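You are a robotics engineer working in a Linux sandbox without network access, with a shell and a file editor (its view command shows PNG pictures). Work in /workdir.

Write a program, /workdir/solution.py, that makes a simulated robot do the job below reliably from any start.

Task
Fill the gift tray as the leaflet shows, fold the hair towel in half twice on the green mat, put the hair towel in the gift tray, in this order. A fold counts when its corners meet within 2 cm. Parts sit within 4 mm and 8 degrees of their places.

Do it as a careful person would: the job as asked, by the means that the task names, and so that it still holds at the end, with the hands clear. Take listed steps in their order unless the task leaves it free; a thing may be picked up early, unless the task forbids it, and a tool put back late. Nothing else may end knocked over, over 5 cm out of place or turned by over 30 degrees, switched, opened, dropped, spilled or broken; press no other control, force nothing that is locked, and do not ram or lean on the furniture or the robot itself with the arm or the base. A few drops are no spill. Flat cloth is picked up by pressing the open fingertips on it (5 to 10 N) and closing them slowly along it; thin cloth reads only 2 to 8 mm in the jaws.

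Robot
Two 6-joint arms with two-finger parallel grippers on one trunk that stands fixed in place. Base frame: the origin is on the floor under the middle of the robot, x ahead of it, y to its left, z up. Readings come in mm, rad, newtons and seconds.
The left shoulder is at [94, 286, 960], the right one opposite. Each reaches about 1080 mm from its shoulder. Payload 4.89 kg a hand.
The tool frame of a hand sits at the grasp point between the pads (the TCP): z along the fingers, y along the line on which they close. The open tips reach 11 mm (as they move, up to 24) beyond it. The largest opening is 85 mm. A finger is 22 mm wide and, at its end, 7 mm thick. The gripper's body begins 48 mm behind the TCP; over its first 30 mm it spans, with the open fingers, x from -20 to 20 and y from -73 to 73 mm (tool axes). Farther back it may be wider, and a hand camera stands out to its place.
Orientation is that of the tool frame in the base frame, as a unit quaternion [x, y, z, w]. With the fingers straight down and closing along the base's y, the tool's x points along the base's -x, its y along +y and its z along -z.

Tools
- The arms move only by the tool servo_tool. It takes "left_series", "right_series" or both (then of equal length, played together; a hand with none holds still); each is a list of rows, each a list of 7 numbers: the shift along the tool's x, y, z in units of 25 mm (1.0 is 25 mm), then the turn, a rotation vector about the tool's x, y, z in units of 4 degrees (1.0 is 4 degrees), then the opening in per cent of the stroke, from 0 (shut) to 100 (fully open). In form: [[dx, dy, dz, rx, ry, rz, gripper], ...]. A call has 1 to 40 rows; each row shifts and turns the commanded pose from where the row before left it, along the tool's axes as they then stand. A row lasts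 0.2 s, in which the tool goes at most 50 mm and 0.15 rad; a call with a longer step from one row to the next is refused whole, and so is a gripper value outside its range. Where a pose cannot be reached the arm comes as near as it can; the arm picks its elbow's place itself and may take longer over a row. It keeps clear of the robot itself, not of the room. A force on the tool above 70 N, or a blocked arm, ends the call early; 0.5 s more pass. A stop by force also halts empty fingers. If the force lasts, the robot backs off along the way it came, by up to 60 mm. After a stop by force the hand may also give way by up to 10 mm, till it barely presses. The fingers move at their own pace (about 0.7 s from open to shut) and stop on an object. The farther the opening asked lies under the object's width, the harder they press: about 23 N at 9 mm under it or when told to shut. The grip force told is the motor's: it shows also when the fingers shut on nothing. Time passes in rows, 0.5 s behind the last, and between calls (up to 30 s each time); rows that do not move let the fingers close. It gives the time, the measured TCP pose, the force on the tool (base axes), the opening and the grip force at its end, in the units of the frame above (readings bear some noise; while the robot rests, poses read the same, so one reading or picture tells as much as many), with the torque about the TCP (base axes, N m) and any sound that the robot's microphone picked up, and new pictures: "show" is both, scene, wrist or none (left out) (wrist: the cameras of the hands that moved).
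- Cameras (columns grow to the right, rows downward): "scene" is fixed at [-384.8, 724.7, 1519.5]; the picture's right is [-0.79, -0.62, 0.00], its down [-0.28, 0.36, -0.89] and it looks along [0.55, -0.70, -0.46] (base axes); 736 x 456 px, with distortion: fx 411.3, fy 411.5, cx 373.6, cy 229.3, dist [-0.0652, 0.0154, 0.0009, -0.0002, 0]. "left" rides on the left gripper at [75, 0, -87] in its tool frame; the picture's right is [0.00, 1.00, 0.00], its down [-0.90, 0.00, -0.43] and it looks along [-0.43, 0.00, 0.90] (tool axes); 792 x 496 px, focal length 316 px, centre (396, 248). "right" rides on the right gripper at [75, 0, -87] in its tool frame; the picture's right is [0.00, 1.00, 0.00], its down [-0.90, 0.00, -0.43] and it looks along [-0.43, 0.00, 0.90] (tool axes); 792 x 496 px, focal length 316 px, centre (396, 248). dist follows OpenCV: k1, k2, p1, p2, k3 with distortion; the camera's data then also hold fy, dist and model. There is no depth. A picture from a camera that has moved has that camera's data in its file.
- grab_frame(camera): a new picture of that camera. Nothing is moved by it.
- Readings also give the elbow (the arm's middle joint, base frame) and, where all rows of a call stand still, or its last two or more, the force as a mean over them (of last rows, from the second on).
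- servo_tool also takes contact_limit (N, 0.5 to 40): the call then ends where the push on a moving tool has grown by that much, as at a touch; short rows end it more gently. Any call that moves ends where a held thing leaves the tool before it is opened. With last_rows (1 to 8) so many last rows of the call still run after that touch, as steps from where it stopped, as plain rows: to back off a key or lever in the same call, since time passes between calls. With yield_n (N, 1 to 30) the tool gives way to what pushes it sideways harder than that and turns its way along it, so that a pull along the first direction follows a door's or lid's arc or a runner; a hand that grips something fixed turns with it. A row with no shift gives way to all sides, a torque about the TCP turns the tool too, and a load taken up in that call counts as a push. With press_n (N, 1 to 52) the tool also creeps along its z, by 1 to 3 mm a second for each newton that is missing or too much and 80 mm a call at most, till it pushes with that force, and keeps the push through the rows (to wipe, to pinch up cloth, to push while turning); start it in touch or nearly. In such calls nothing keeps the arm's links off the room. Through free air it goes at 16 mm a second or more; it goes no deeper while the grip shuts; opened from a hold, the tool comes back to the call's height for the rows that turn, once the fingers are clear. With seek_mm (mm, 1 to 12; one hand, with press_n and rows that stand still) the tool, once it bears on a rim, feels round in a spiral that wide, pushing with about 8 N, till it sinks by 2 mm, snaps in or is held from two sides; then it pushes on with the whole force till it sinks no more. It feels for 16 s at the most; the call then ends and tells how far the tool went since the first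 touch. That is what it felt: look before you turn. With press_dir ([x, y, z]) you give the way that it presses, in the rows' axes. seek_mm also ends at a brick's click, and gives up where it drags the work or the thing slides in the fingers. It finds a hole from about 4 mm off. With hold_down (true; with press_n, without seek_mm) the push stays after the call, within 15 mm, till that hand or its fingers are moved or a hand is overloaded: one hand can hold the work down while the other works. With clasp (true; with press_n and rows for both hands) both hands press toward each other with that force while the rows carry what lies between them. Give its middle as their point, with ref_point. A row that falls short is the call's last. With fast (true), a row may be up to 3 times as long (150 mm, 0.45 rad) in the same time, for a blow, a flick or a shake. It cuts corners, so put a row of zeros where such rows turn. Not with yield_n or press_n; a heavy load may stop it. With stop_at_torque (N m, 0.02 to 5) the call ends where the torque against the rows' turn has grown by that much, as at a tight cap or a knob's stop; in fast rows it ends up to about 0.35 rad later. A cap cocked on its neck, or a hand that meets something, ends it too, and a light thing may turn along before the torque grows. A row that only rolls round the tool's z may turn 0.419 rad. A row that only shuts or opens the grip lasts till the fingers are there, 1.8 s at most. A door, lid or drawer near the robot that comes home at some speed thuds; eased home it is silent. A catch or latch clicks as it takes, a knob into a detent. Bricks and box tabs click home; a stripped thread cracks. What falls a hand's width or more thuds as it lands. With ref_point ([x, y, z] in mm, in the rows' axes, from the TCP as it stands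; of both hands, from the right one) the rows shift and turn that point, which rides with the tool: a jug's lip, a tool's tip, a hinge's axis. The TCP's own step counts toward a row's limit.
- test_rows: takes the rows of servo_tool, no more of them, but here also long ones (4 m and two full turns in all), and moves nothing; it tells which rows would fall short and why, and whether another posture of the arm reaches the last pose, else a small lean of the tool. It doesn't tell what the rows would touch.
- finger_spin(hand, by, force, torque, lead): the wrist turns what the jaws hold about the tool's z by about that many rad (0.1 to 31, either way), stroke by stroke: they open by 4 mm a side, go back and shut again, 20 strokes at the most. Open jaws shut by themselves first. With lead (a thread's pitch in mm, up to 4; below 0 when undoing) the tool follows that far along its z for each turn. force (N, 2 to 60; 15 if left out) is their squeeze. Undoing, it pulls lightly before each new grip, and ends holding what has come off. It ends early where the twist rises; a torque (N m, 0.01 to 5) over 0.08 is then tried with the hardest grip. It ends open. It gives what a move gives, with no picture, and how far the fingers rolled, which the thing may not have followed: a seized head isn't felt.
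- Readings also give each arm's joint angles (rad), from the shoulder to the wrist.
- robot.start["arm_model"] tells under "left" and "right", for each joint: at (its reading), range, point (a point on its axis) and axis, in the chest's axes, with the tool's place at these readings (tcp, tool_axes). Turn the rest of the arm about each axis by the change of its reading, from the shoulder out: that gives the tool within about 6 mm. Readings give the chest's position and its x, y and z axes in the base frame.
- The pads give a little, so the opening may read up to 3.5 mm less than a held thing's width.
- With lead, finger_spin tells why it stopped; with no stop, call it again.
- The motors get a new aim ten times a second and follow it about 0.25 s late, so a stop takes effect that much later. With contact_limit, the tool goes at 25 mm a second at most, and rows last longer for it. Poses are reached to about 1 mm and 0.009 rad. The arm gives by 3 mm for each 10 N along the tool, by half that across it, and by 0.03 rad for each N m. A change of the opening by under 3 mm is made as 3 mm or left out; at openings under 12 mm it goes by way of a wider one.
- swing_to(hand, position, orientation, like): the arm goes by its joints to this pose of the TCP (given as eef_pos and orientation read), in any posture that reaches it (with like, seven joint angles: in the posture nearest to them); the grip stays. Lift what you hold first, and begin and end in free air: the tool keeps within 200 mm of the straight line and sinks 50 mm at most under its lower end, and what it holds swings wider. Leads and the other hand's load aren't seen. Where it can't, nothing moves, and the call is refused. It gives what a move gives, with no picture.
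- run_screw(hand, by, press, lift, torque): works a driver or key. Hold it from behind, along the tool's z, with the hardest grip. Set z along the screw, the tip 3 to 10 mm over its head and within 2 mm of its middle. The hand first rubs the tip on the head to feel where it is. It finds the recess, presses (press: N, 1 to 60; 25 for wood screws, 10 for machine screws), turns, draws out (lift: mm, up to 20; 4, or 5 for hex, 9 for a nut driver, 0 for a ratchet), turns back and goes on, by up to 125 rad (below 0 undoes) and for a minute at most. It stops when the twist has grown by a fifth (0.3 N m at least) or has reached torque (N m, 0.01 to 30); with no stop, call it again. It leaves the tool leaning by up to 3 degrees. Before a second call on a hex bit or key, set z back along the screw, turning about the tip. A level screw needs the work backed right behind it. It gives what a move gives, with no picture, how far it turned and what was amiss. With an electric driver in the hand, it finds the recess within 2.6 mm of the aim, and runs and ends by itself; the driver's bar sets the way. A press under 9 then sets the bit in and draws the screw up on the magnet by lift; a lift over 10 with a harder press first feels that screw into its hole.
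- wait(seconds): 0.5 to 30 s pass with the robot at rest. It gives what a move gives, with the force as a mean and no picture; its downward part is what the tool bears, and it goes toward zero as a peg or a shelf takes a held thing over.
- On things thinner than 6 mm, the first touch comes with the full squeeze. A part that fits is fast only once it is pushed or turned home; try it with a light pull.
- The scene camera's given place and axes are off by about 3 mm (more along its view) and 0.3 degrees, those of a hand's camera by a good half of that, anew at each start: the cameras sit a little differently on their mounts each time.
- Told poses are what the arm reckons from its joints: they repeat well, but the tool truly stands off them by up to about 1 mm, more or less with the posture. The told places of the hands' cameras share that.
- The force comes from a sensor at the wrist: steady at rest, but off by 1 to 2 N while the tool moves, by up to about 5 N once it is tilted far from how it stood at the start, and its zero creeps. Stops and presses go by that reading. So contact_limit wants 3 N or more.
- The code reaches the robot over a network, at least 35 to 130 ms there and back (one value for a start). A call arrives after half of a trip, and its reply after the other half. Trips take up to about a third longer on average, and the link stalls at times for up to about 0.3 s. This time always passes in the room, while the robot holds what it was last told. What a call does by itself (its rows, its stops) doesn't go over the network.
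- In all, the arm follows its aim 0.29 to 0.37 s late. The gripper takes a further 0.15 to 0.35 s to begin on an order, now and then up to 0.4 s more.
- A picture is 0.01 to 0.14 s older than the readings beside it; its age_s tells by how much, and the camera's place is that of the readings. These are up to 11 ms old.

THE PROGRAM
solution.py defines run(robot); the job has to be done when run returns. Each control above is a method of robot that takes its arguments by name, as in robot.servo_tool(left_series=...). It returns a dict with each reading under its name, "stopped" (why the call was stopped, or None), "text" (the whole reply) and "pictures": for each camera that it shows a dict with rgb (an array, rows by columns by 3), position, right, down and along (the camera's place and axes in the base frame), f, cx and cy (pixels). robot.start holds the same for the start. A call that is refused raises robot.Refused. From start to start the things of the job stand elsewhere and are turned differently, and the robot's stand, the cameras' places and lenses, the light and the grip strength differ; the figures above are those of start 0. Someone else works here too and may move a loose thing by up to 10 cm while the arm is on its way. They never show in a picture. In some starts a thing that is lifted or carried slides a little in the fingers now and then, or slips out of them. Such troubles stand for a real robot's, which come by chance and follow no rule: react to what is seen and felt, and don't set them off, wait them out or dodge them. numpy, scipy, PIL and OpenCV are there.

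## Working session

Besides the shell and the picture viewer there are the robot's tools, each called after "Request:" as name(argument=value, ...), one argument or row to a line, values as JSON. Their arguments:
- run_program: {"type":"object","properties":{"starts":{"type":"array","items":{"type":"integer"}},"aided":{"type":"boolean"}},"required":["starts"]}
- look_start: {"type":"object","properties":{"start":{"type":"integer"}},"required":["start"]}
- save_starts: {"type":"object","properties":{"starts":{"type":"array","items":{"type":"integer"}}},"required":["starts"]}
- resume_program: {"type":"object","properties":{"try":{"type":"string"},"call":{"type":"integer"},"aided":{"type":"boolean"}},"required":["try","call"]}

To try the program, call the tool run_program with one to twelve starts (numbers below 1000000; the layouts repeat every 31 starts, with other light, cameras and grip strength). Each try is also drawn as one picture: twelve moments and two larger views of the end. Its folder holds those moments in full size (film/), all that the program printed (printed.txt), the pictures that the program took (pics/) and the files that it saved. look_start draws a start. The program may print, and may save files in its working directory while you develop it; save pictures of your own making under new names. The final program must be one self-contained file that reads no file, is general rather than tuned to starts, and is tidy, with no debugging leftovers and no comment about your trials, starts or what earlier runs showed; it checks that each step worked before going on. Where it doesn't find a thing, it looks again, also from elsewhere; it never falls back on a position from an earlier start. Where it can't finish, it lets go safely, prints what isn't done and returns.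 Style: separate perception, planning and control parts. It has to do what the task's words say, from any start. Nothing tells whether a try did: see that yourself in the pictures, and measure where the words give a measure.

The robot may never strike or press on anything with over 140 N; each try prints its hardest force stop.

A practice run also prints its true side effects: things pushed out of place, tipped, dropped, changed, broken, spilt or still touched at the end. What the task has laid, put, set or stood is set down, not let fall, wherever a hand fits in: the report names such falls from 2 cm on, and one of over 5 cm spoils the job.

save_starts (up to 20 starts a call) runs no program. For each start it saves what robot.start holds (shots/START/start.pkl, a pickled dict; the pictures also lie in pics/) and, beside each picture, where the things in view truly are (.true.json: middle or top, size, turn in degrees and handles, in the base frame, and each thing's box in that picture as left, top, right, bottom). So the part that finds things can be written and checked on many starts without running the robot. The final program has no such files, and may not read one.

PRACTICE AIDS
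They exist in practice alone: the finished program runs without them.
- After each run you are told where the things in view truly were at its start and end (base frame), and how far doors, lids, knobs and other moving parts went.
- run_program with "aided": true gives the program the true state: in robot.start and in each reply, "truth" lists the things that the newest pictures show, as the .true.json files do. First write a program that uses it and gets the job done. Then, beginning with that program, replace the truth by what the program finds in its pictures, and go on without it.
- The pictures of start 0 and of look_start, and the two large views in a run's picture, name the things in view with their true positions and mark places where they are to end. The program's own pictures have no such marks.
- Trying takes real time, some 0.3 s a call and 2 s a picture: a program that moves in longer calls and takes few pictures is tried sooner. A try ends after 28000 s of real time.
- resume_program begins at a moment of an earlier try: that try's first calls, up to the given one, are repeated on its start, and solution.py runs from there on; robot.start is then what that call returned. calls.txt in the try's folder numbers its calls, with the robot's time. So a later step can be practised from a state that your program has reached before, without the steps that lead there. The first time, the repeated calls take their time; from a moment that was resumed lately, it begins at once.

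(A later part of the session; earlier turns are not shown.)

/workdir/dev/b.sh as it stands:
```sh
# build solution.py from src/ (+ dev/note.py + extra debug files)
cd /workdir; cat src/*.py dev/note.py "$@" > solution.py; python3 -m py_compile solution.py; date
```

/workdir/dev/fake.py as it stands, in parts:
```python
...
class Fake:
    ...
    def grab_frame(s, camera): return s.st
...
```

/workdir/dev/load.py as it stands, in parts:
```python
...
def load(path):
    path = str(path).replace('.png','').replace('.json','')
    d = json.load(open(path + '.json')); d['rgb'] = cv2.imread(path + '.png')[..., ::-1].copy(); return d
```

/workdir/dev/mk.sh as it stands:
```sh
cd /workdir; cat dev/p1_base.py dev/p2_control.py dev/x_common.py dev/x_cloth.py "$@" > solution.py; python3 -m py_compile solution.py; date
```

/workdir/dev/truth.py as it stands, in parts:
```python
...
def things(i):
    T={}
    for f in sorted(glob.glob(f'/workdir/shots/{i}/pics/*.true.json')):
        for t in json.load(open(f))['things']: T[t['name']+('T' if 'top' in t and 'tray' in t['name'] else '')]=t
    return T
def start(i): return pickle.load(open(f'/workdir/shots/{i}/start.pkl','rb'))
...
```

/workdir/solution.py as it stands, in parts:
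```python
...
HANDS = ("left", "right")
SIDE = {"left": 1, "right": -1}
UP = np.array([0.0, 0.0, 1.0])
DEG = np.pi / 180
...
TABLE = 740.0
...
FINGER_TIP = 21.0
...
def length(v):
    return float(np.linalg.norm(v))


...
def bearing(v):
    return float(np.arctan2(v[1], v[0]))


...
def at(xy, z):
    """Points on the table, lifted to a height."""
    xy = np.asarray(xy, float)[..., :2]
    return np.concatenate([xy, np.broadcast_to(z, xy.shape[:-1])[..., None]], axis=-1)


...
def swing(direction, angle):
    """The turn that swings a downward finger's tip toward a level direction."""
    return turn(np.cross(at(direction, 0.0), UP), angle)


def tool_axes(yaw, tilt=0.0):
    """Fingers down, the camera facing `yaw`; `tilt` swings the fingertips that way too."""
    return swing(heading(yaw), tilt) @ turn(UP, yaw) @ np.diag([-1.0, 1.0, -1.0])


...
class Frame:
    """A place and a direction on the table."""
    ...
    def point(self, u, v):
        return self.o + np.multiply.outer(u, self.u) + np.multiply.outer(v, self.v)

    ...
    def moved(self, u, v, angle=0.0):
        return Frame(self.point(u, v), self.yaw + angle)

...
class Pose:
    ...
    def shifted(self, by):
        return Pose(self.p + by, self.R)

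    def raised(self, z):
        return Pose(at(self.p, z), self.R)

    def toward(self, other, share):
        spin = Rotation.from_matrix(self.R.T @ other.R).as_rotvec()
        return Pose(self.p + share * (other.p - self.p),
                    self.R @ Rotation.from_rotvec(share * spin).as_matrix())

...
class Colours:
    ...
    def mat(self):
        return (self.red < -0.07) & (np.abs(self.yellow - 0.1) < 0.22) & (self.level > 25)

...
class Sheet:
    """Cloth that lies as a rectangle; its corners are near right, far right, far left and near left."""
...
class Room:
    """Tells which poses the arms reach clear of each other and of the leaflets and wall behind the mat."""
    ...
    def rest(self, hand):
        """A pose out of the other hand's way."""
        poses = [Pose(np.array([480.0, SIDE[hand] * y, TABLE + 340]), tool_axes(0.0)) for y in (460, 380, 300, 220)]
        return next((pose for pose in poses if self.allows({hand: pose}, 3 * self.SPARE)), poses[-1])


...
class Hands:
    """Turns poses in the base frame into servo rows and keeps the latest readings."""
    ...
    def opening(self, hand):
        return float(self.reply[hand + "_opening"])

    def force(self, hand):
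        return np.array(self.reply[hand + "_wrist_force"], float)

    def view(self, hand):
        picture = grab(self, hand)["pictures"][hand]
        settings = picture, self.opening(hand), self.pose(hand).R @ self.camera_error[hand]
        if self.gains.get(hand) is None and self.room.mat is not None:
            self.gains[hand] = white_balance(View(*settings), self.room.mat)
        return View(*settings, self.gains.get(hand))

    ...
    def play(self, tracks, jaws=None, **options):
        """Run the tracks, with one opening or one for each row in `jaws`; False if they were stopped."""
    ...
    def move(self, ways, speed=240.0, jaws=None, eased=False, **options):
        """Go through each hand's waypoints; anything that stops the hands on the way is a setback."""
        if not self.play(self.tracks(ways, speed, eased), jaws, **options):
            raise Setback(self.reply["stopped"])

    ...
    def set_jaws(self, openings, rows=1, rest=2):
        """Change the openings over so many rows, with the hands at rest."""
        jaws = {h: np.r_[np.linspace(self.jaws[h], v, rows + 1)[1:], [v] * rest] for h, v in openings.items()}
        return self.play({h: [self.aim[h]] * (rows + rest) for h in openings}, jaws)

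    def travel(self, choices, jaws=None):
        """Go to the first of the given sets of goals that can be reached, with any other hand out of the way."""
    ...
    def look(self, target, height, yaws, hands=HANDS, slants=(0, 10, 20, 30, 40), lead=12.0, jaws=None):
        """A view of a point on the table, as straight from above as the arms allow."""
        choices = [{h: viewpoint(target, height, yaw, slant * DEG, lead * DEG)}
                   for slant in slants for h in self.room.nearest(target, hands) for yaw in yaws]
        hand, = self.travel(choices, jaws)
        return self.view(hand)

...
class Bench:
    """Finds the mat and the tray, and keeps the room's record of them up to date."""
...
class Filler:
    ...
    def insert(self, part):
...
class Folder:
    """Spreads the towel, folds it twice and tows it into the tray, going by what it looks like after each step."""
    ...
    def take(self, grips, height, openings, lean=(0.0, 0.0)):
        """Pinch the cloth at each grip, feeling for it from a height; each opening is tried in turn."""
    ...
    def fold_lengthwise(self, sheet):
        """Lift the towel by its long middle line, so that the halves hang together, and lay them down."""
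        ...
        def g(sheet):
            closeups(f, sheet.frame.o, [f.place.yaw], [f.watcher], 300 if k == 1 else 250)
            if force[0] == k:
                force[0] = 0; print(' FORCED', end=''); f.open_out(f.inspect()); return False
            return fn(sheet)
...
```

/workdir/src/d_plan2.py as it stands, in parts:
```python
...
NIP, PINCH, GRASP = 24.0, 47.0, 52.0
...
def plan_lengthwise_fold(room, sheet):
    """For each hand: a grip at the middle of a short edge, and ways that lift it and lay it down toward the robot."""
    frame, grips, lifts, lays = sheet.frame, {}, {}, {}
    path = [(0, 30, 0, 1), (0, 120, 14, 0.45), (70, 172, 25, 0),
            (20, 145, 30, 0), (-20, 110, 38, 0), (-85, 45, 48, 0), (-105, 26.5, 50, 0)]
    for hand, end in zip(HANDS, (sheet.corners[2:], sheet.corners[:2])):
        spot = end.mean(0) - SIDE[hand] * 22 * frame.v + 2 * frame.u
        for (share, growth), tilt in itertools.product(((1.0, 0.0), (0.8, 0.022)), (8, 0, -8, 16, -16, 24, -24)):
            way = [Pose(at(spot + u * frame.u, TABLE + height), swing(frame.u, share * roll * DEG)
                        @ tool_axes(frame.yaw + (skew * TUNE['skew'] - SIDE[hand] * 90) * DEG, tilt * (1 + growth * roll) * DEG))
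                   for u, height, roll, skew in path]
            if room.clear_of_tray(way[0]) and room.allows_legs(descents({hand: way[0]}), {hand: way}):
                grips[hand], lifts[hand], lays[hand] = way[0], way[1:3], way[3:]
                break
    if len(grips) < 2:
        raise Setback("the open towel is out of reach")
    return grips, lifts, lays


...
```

View /workdir/view/a.png

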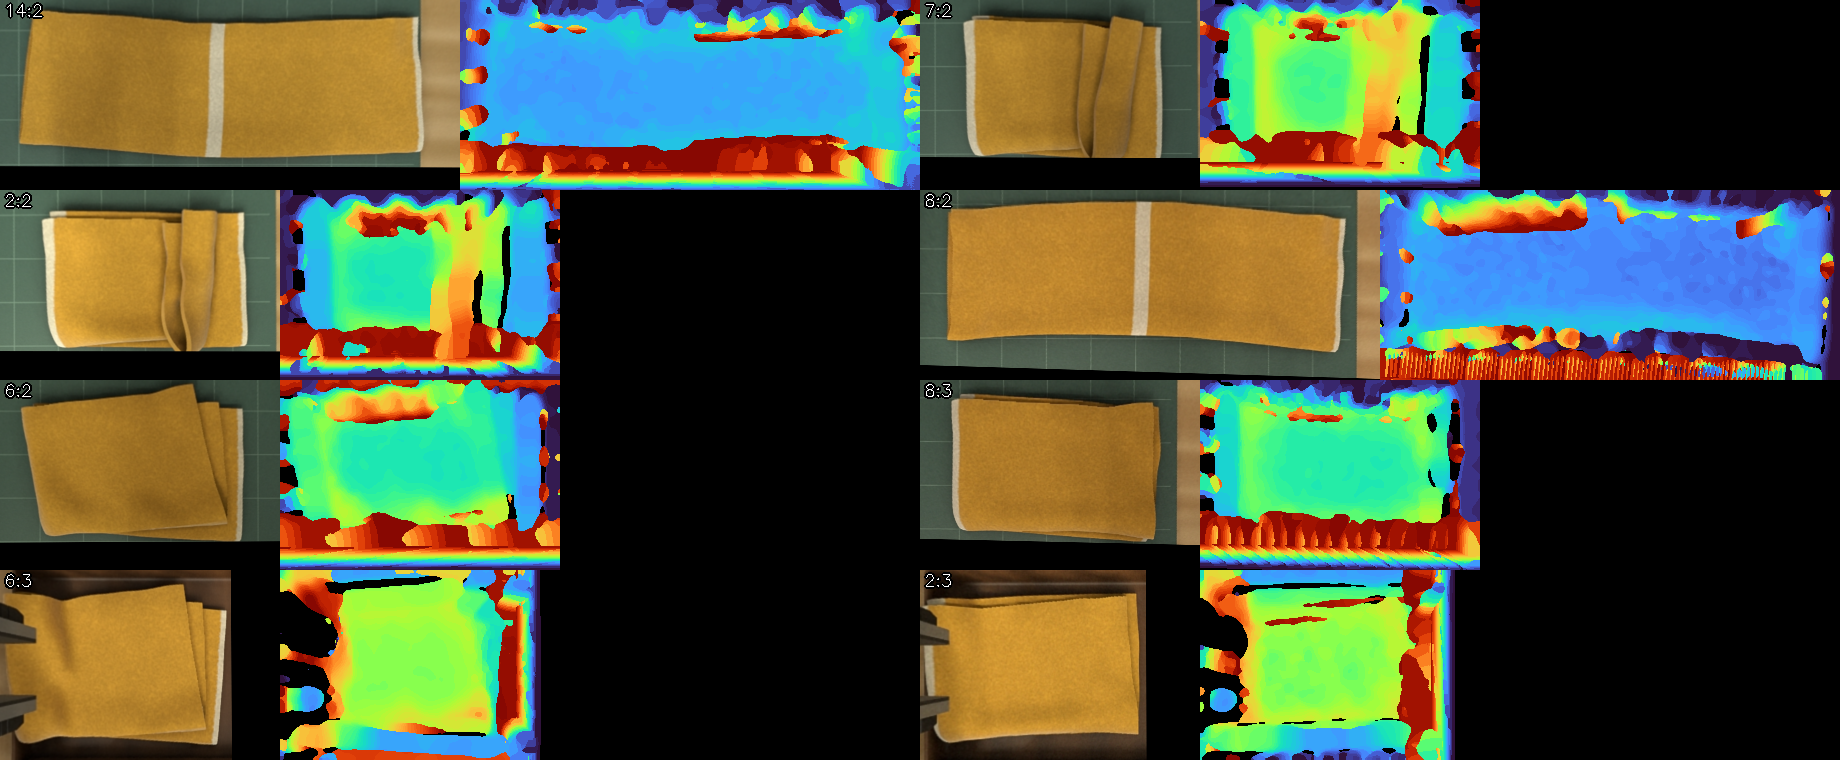

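```bash
cd /workdir; grep -n "^def spread" -A22 dev/x_cloth.py dev/x_common.py | cut -d- -f3- | cut -c1-260; cat dev/mkv.sh; sed -n 45,52p dev/x_common.py | cut -c1-260
```

```text
dev/x_cloth.py:5:def spread(b):
    c = b.corners()
    L = Pose(at(c[2][:2] + [-14, -4], 770), tool_axes(D(-30), D(22))); R = Pose(at(c[1][:2] + [-12, 12], 770), tool_axes(D(10), D(5)))
    b.move({'left': [Pose(at(L.p + [-30, 60, 0], 900), L.R)], 'right': [Pose(at(R.p, 900), R.R)]}, speed=240)
    grab(b, {'left': L, 'right': R}, 36)
    def go(pts, speed, **k): glide(b, {'left': [(x, -155 + w, z) for x, z, w in pts], 'right': [(x, -155 - w, z) for x, z, w in pts]}, speed, **k)
    b.move({'left': [Pose(at(L.p, 850), L.R)], 'right': [Pose(at(R.p, 850), R.R)]})
    go([(740, 1070, 150), (560, 1030, 190)], 150, ends={'left': tool_axes(D(-45), D(20)), 'right': tool_axes(D(45), D(20))})
    go([(640, 1003, 190), (700, 965, 190), (885, 790, 190), (905, 775, 190)], 130)
    b.work_jaws({h: 30 for h in HANDS}, rows=1, rest=1)
    look(b, name='flat'); tw(b, 'flat')
FLAT = np.array([[656, -368, 747], [929, -358, 751], [921, 45, 753], [649, 49, 745.]])
dev/x_cloth.py:17:def spread_of(b):
    c = b.corners(); return np.round(c[1:] - c[0]).astype(int).tolist(), [round(max(length((p - q)[:n]) for p in c for q in c)) for n in (2, 3)]
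def strip(b):
    c = np.array([[657, -365, 745], [657, -364, 752], [650, 49, 752], [650, 52, 746.]]) if FAKE(b.robot) else b.corners()
    A, B = (c[2] + c[3])[:2] / 2, (c[0] + c[1])[:2] / 2; v = unit(A - B); u = -leftward(v)
    return A, B, u, v
def top(b, o, name=None):
    b.move({'right': [b.aim['right'].shifted([0, 0, 60]), Pose(at(o + [85, 0], 930), tool_axes(0, D(-15)))]}, speed=240); b.picture('right', name)
def arc(b, h, P, T, lift, R1, n=12):
    s = np.linspace(0, 1, n + 1)[1:]; p = b.aim[h].p
    glide(b, {h: [at(p[:2] + (T[:2] - p[:2]) * (1 - np.cos(np.pi * k)) / 2, p[2] + (T[2] - p[2]) * k + lift * np.sin(np.pi * k)) for k in s]}, 130, ends={h: R1})


def grab2(b, P, opening, lean, z=786, rows=8, press=7):
    b.move({h: [Pose(at(p.p, 840), p.R), Pose(at(p.p, z), p.R)] for h, p in P.items()}, jaws={h: opening for h in P}, speed=150)
    for h, p in P.items(): Hands.play(b, {h: [Pose(at(p.p, z - 5 * (k + 1)), p.R) for k in range(2 if FAKE(b.robot) else 7)]}, contact_limit=4)
    ops = list(np.linspace(opening, 0, rows + 1)[1:]) + [0, 0]; late = [opening] + ops[:-1]
    b.play({h: [b.aim[h].shifted(at(lean * (opening - max(o, 10)) / 2, 0)) for o in late] for h in P}, {h: ops for h in P}, press_n=press)
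def arcs(b, T, lift, R1, n=12):
    s = np.linspace(0, 1, n + 1)[1:]
    glide(b, {h: [at(b.aim[h].p[:2] + (t[:2] - b.aim[h].p[:2]) * (1 - np.cos(np.pi * k)) / 2, b.aim[h].p[2] + (t[2] - b.aim[h].p[2]) * k + lift * np.sin(np.pi * k)) for k in s] for h, t in T.items()}, 130, ends=R1)
def let_go(b, hs, w, opening):
    b.play({h: [b.aim[h].shifted([0, 0, z]) for z in (0, 3, 6, 6)] for h in hs}, {h: [20] + [opening] * 3 for h in hs})
# build experiment with variant keys (starts 0,31,62,...)
cd /workdir; bash dev/mk.sh "$@"; python3 - <<'P'
import pickle,os
K=[pickle.load(open(f'shots/{31*k}/start.pkl','rb'))['left_eef_pos'] for k in range(12) if os.path.exists(f'shots/{31*k}')]
s=open('solution.py').read().replace('__KEYS__',repr(K)); open('solution.py','w').write(s)
P
def glide(b, pts, speed, ends=None):
    """both/one hand: pts = {hand: [xyz,...]}, orientation blends to ends[hand]"""
    hs = list(pts)
    P = np.hstack([np.vstack([b.aim[h].p] + [np.array(p, float) for p in pts[h]]) for h in hs])
    Q = smooth_path(P, speed * np.sqrt(len(hs)))
    tr = {}
    for k, h in enumerate(hs):
        R1 = (ends or {}).get(h, b.aim[h].R)
```

```bash
cd /workdir; cat > dev/x4head.py <<'EOF'
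KEYS = __KEYS__
def variant(robot): return int(np.argmin([length(np.array(robot.start['left_eef_pos']) - q) for q in KEYS]))
def tcorners(robot): return np.array([t for t in robot.grab_frame(camera='scene')['truth'] if 'towel' in t['name']][0]['own_corners'])
def quick_flat(robot):
    hands = Hands(robot, Room(robot.start)); room = hands.room; room.mat = Frame(np.array([775., -155]), 0.); room.tray = room.mat.moved(55, 390)
    f = Folder(hands, Bench(hands)); f.bench.look_at_tray = lambda *a: None
    c = np.array([t for t in robot.start['truth'] if 'towel' in t['name']][0]['own_corners'])
    G = {'left': Pose(at(c[2][:2] + [-14, -4], 770), tool_axes(-30 * DEG, 22 * DEG)), 'right': Pose(at(c[1][:2] + [-12, 12], 770), tool_axes(10 * DEG, 5 * DEG))}
    f.take(G, 18, (38, 47))
    def go(pts, v): hands.move({h: [Pose(np.array([x, -155 + SIDE[h] * w, z]), tool_axes(-SIDE[h] * 45 * DEG, 20 * DEG)) for x, z, w in pts] for h in HANDS}, v, eased=True)
    hands.move({h: [g.raised(850)] for h, g in G.items()}); go([(740, 1070, 150), (560, 1030, 188)], 150); go([(640, 1003, 188), (700, 965, 188), (885, 790, 188), (905, 775, 188)], 130)
    hands.set_jaws(dict.fromkeys(HANDS, 30), rest=1); hands.move({h: [hands.aim[h].shifted([-20, 0, 90])] for h in HANDS}, 150)
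    return f
def true_sheet(robot, f):
    hands = f.hands; hands.travel([{h: hands.room.rest(h) for h in HANDS}]); c = tcorners(robot)[:, :2]
    return Sheet(c + 2 * np.sign(c - c.mean(0)))
def show(robot, tag, c0=None):
    c = tcorners(robot); q = (c[:, :2] - c[0, :2]); print(tag, q[1:].round().astype(int).tolist(), 'z', c[:, 2].astype(int).tolist(), 'at', c[0, :2].astype(int).tolist()); return c
EOF
cat > dev/x4.py <<'EOF'
def run(robot):
    k = variant(robot); f = quick_flat(robot); hands = f.hands
    f.fold_lengthwise(true_sheet(robot, f)); hands.travel([{h: hands.room.rest(h) for h in HANDS}]); c = tcorners(robot)
    print('V', k, 'f1', (c[1] - c[0])[:2], (c[2] - c[3])[:2])
    mode, roll, tipz, sz = [('old', 45, 29, 29), ('clean', 45, 29, 29), ('clean', 20, 36, 29), ('clean', 0, 38, 29), ('clean', -20, 38, 29), ('clean', 0, 38, 32),
        ('clean', 45, 29, 32), ('clean', -20, 38, 32), ('push', 0, 38, 29), ('push', 0, 32, 29), ('push', -20, 36, 29), ('push', 20, 34, 29)][k]
    left, right = np.maximum(c[2], c[3])[:2] + 2, np.array([max(c[0, 0], c[1, 0]), min(c[0, 1], c[1, 1])]) + [2, -2]
    F = Frame(left, bearing(left - right) - np.pi / 2); h = 'right'; axes = tool_axes(F.yaw)
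    grip = Pose(at(F.point(-34, -38.5), TABLE + 32), axes); f.take({h: grip}, 14, [GRASP], -F.v); r0 = hands.opening(h)
    R = swing(F.v, roll * DEG) @ axes; end = Pose(at(right - 34 * F.u + 72 * F.v, TABLE + tipz) - FINGER_TIP * R[:, 2], R)
    hands.move({h: [grip.toward(end, (1 - np.cos(a)) / 2).shifted(130 * np.sin(a) * UP) for a in np.linspace(0, np.pi, 13)[1:]]}, 130, eased=True)
    print(mode, roll, tipz, sz, 'read', r0, hands.opening(h), 'F', hands.force(h)[2])
    if mode == 'old':
        hands.play({h: [end.shifted(r * UP) for r in (0, 3, 6, 6)]}, {h: [20, 30, 30, 30]}); hands.move({h: [end.shifted(at(-40 * F.v, r)) for r in (14, 50)]}, 100)
    if mode == 'clean':
        hands.play({h: [end.shifted(r * UP) for r in (0, 4, 8, 8 + abs(roll) / 6, 8 + abs(roll) / 6)]}, {h: [20, 34, 44, 44, 44]}); hands.move({h: [hands.aim[h].shifted(-25 * R[:, 2] + 25 * UP)]}, 100)
    if mode == 'push':
        hands.play({h: [end.shifted(-x * at(F.v, 0)) for x in (0, 5, 12, 18, 20)]}, {h: [20, 34, 46, 50, 50]}); hands.move({h: [hands.aim[h].shifted(at(-75 * F.v, 0)), hands.aim[h].shifted(at(-85 * F.v, 40))]}, 80)
    hands.set_jaws({h: hands.jaws[h]}, rest=1); hands.view(h); show(robot, ' rel')
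    S = tool_axes(F.yaw + np.pi / 2); mid = right - 70 * F.u
    a, b = (Pose(at(mid + s * F.v, TABLE + sz + 17), S) for s in (135, -5))
    hands.travel([{h: a.shifted(30 * UP)}], {h: 56}); hands.view(h); hands.move({h: [a]}, 80); hands.move({h: [b]}, 80, eased=True); print(' F', hands.force(h), end=''); hands.move({h: [b.shifted(60 * UP)]})
    show(robot, ' swept'); hands.look(mid + 100 * F.v, 260, [0.], [h], jaws={h: 0})
EOF
cat > dev/bv.sh <<'EOF'
# build with variant keys (starts 0,31,...,341)
cd /workdir; bash dev/b.sh dev/x4head.py "$@"; python3 - <<'P'
import pickle
K=[pickle.load(open(f'shots/{31*k}/start.pkl','rb'))['left_eef_pos'] for k in range(12)]
s=open('solution.py').read().replace('__KEYS__',repr(K)); open('solution.py','w').write(s)
P
EOF
sed -i 's/22 \* frame.v + 2 \* frame.u/22 * frame.v + 4 * frame.u/' src/d_plan2.py; bash dev/bv.sh dev/x4.py; cat dev/fake.py | cut -c1-200
cat > dev/dry4.py <<'EOF'
import sys; sys.path.insert(0,'dev')
from fake import Fake; from truth import things
exec(open('solution.py').read())
Hands.view=lambda s,h:None
Hands.pinch=lambda s,h,l:(s.set_jaws({h:0}),True)[1]
Hands.feel=lambda s,h,g,l,speed=25: s.move({h:[g.shifted(5*UP)]})
for k in map(int,sys.argv[1:]):
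    seq=[np.array([[656, -368, 747], [929, -358, 751], [921, 45, 753], [649, 49, 745.]])]+[np.array([[820, -362, 745], [824, -366, 751], [815, 44, 756], [811, 48, 746.]])]*20
    tcorners=lambda r:seq.pop(0); variant=lambda r:k
    r=Fake(0); r.start['truth']=list(things(0).values()); run(r)
EOF
python3 dev/dry4.py 0 4 7 10 11 2>&1 | tail -22 | cut -c1-150
```

```text
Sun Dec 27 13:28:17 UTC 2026
"""dry run without physics: python3 dev/fake.py START"""
import sys, pickle, json, runpy, numpy as np
from scipy.spatial.transform import Rotation as Rot
class Fake:
    class Refused(Exception): pass
    def __init__(s, i):
        s.start = pickle.load(open(f'shots/{i}/start.pkl', 'rb'))
        s.start['truth'] = json.load(open(f'shots/{i}/pics/000_right.true.json'))['things']; s.st = dict(s.start); s.fake = True
    def servo_tool(s, **k):
        s.st = dict(s.st)
        for h in ('left', 'right'):
            if h + '_series' not in k: continue
            p = np.array(s.st[h + '_eef_pos'], float); R = Rot.from_quat(s.st[h + '_orientation'])
            rows = k[h + '_series']; assert len(rows) <= 40
            for r in rows:
                assert np.linalg.norm(r[:3]) <= 2.001 and np.linalg.norm(r[3:6]) * 4 <= 8.6, r
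                p = p + R.apply(np.array(r[:3]) * 25); R = R * Rot.from_rotvec(np.array(r[3:6]) * 4, degrees=True)
            s.st[h + '_eef_pos'] = p; s.st[h + '_orientation'] = R.as_quat(); s.st[h + '_opening'] = max(4, rows[-1][6] * .85)
        s.st['time'] = round(s.st['time'] + len(rows) * .2 + .9, 1)
        return s.st
    def grab_frame(s, camera): return s.st
    def wait(s, seconds): return s.st
if __name__ == '__main__':
    run = runpy.run_path('solution.py')['run']
    for i in sys.argv[1:]:
        f = Fake(int(i.split(":")[0]))
        if ":" in i: f.k = int(i.split(":")[1])
        run(f)
  f1 [4.0, 4.0];V 0 f1 [ 4. -4.] [ 4. -4.]
old 45 29 29 read 4.0 4.0 F 0.0
 rel [[4, -4], [-5, 406], [-9, 410]] z [745, 751, 756, 746] at [820, -362]
 F [0. 0. 0.] swept [[4, -4], [-5, 406], [-9, 410]] z [745, 751, 756, 746] at [820, -362]
  f1 [4.0, 4.0];V 4 f1 [ 4. -4.] [ 4. -4.]
clean -20 38 29 read 4.0 4.0 F 0.0
 rel [[4, -4], [-5, 406], [-9, 410]] z [745, 751, 756, 746] at [820, -362]
 F [0. 0. 0.] swept [[4, -4], [-5, 406], [-9, 410]] z [745, 751, 756, 746] at [820, -362]
  f1 [4.0, 4.0];V 7 f1 [ 4. -4.] [ 4. -4.]
clean -20 38 32 read 4.0 4.0 F 0.0
 rel [[4, -4], [-5, 406], [-9, 410]] z [745, 751, 756, 746] at [820, -362]
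 F [0. 0. 0.] swept [[4, -4], [-5, 406], [-9, 410]] z [745, 751, 756, 746] at [820, -362]
  f1 [4.0, 4.0];V 10 f1 [ 4. -4.] [ 4. -4.]
push -20 36 29 read 4.0 4.0 F 0.0
 rel [[4, -4], [-5, 406], [-9, 410]] z [745, 751, 756, 746] at [820, -362]
 F [0. 0. 0.] swept [[4, -4], [-5, 406], [-9, 410]] z [745, 751, 756, 746] at [820, -362]
  f1 [4.0, 4.0];V 11 f1 [ 4. -4.] [ 4. -4.]
push 20 34 29 read 4.0 4.0 F 0.0
 rel [[4, -4], [-5, 406], [-9, 410]] z [745, 751, 756, 746] at [820, -362]
 F [0. 0. 0.] swept [[4, -4], [-5, 406], [-9, 410]] z [745, 751, 756, 746] at [820, -362]
```

```bash
cd /workdir; sed -i 's/TABLE + sz + 17/TABLE + sz + 19/' dev/x4.py; bash dev/bv.sh dev/x4.py
```

```text
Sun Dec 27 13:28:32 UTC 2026
```

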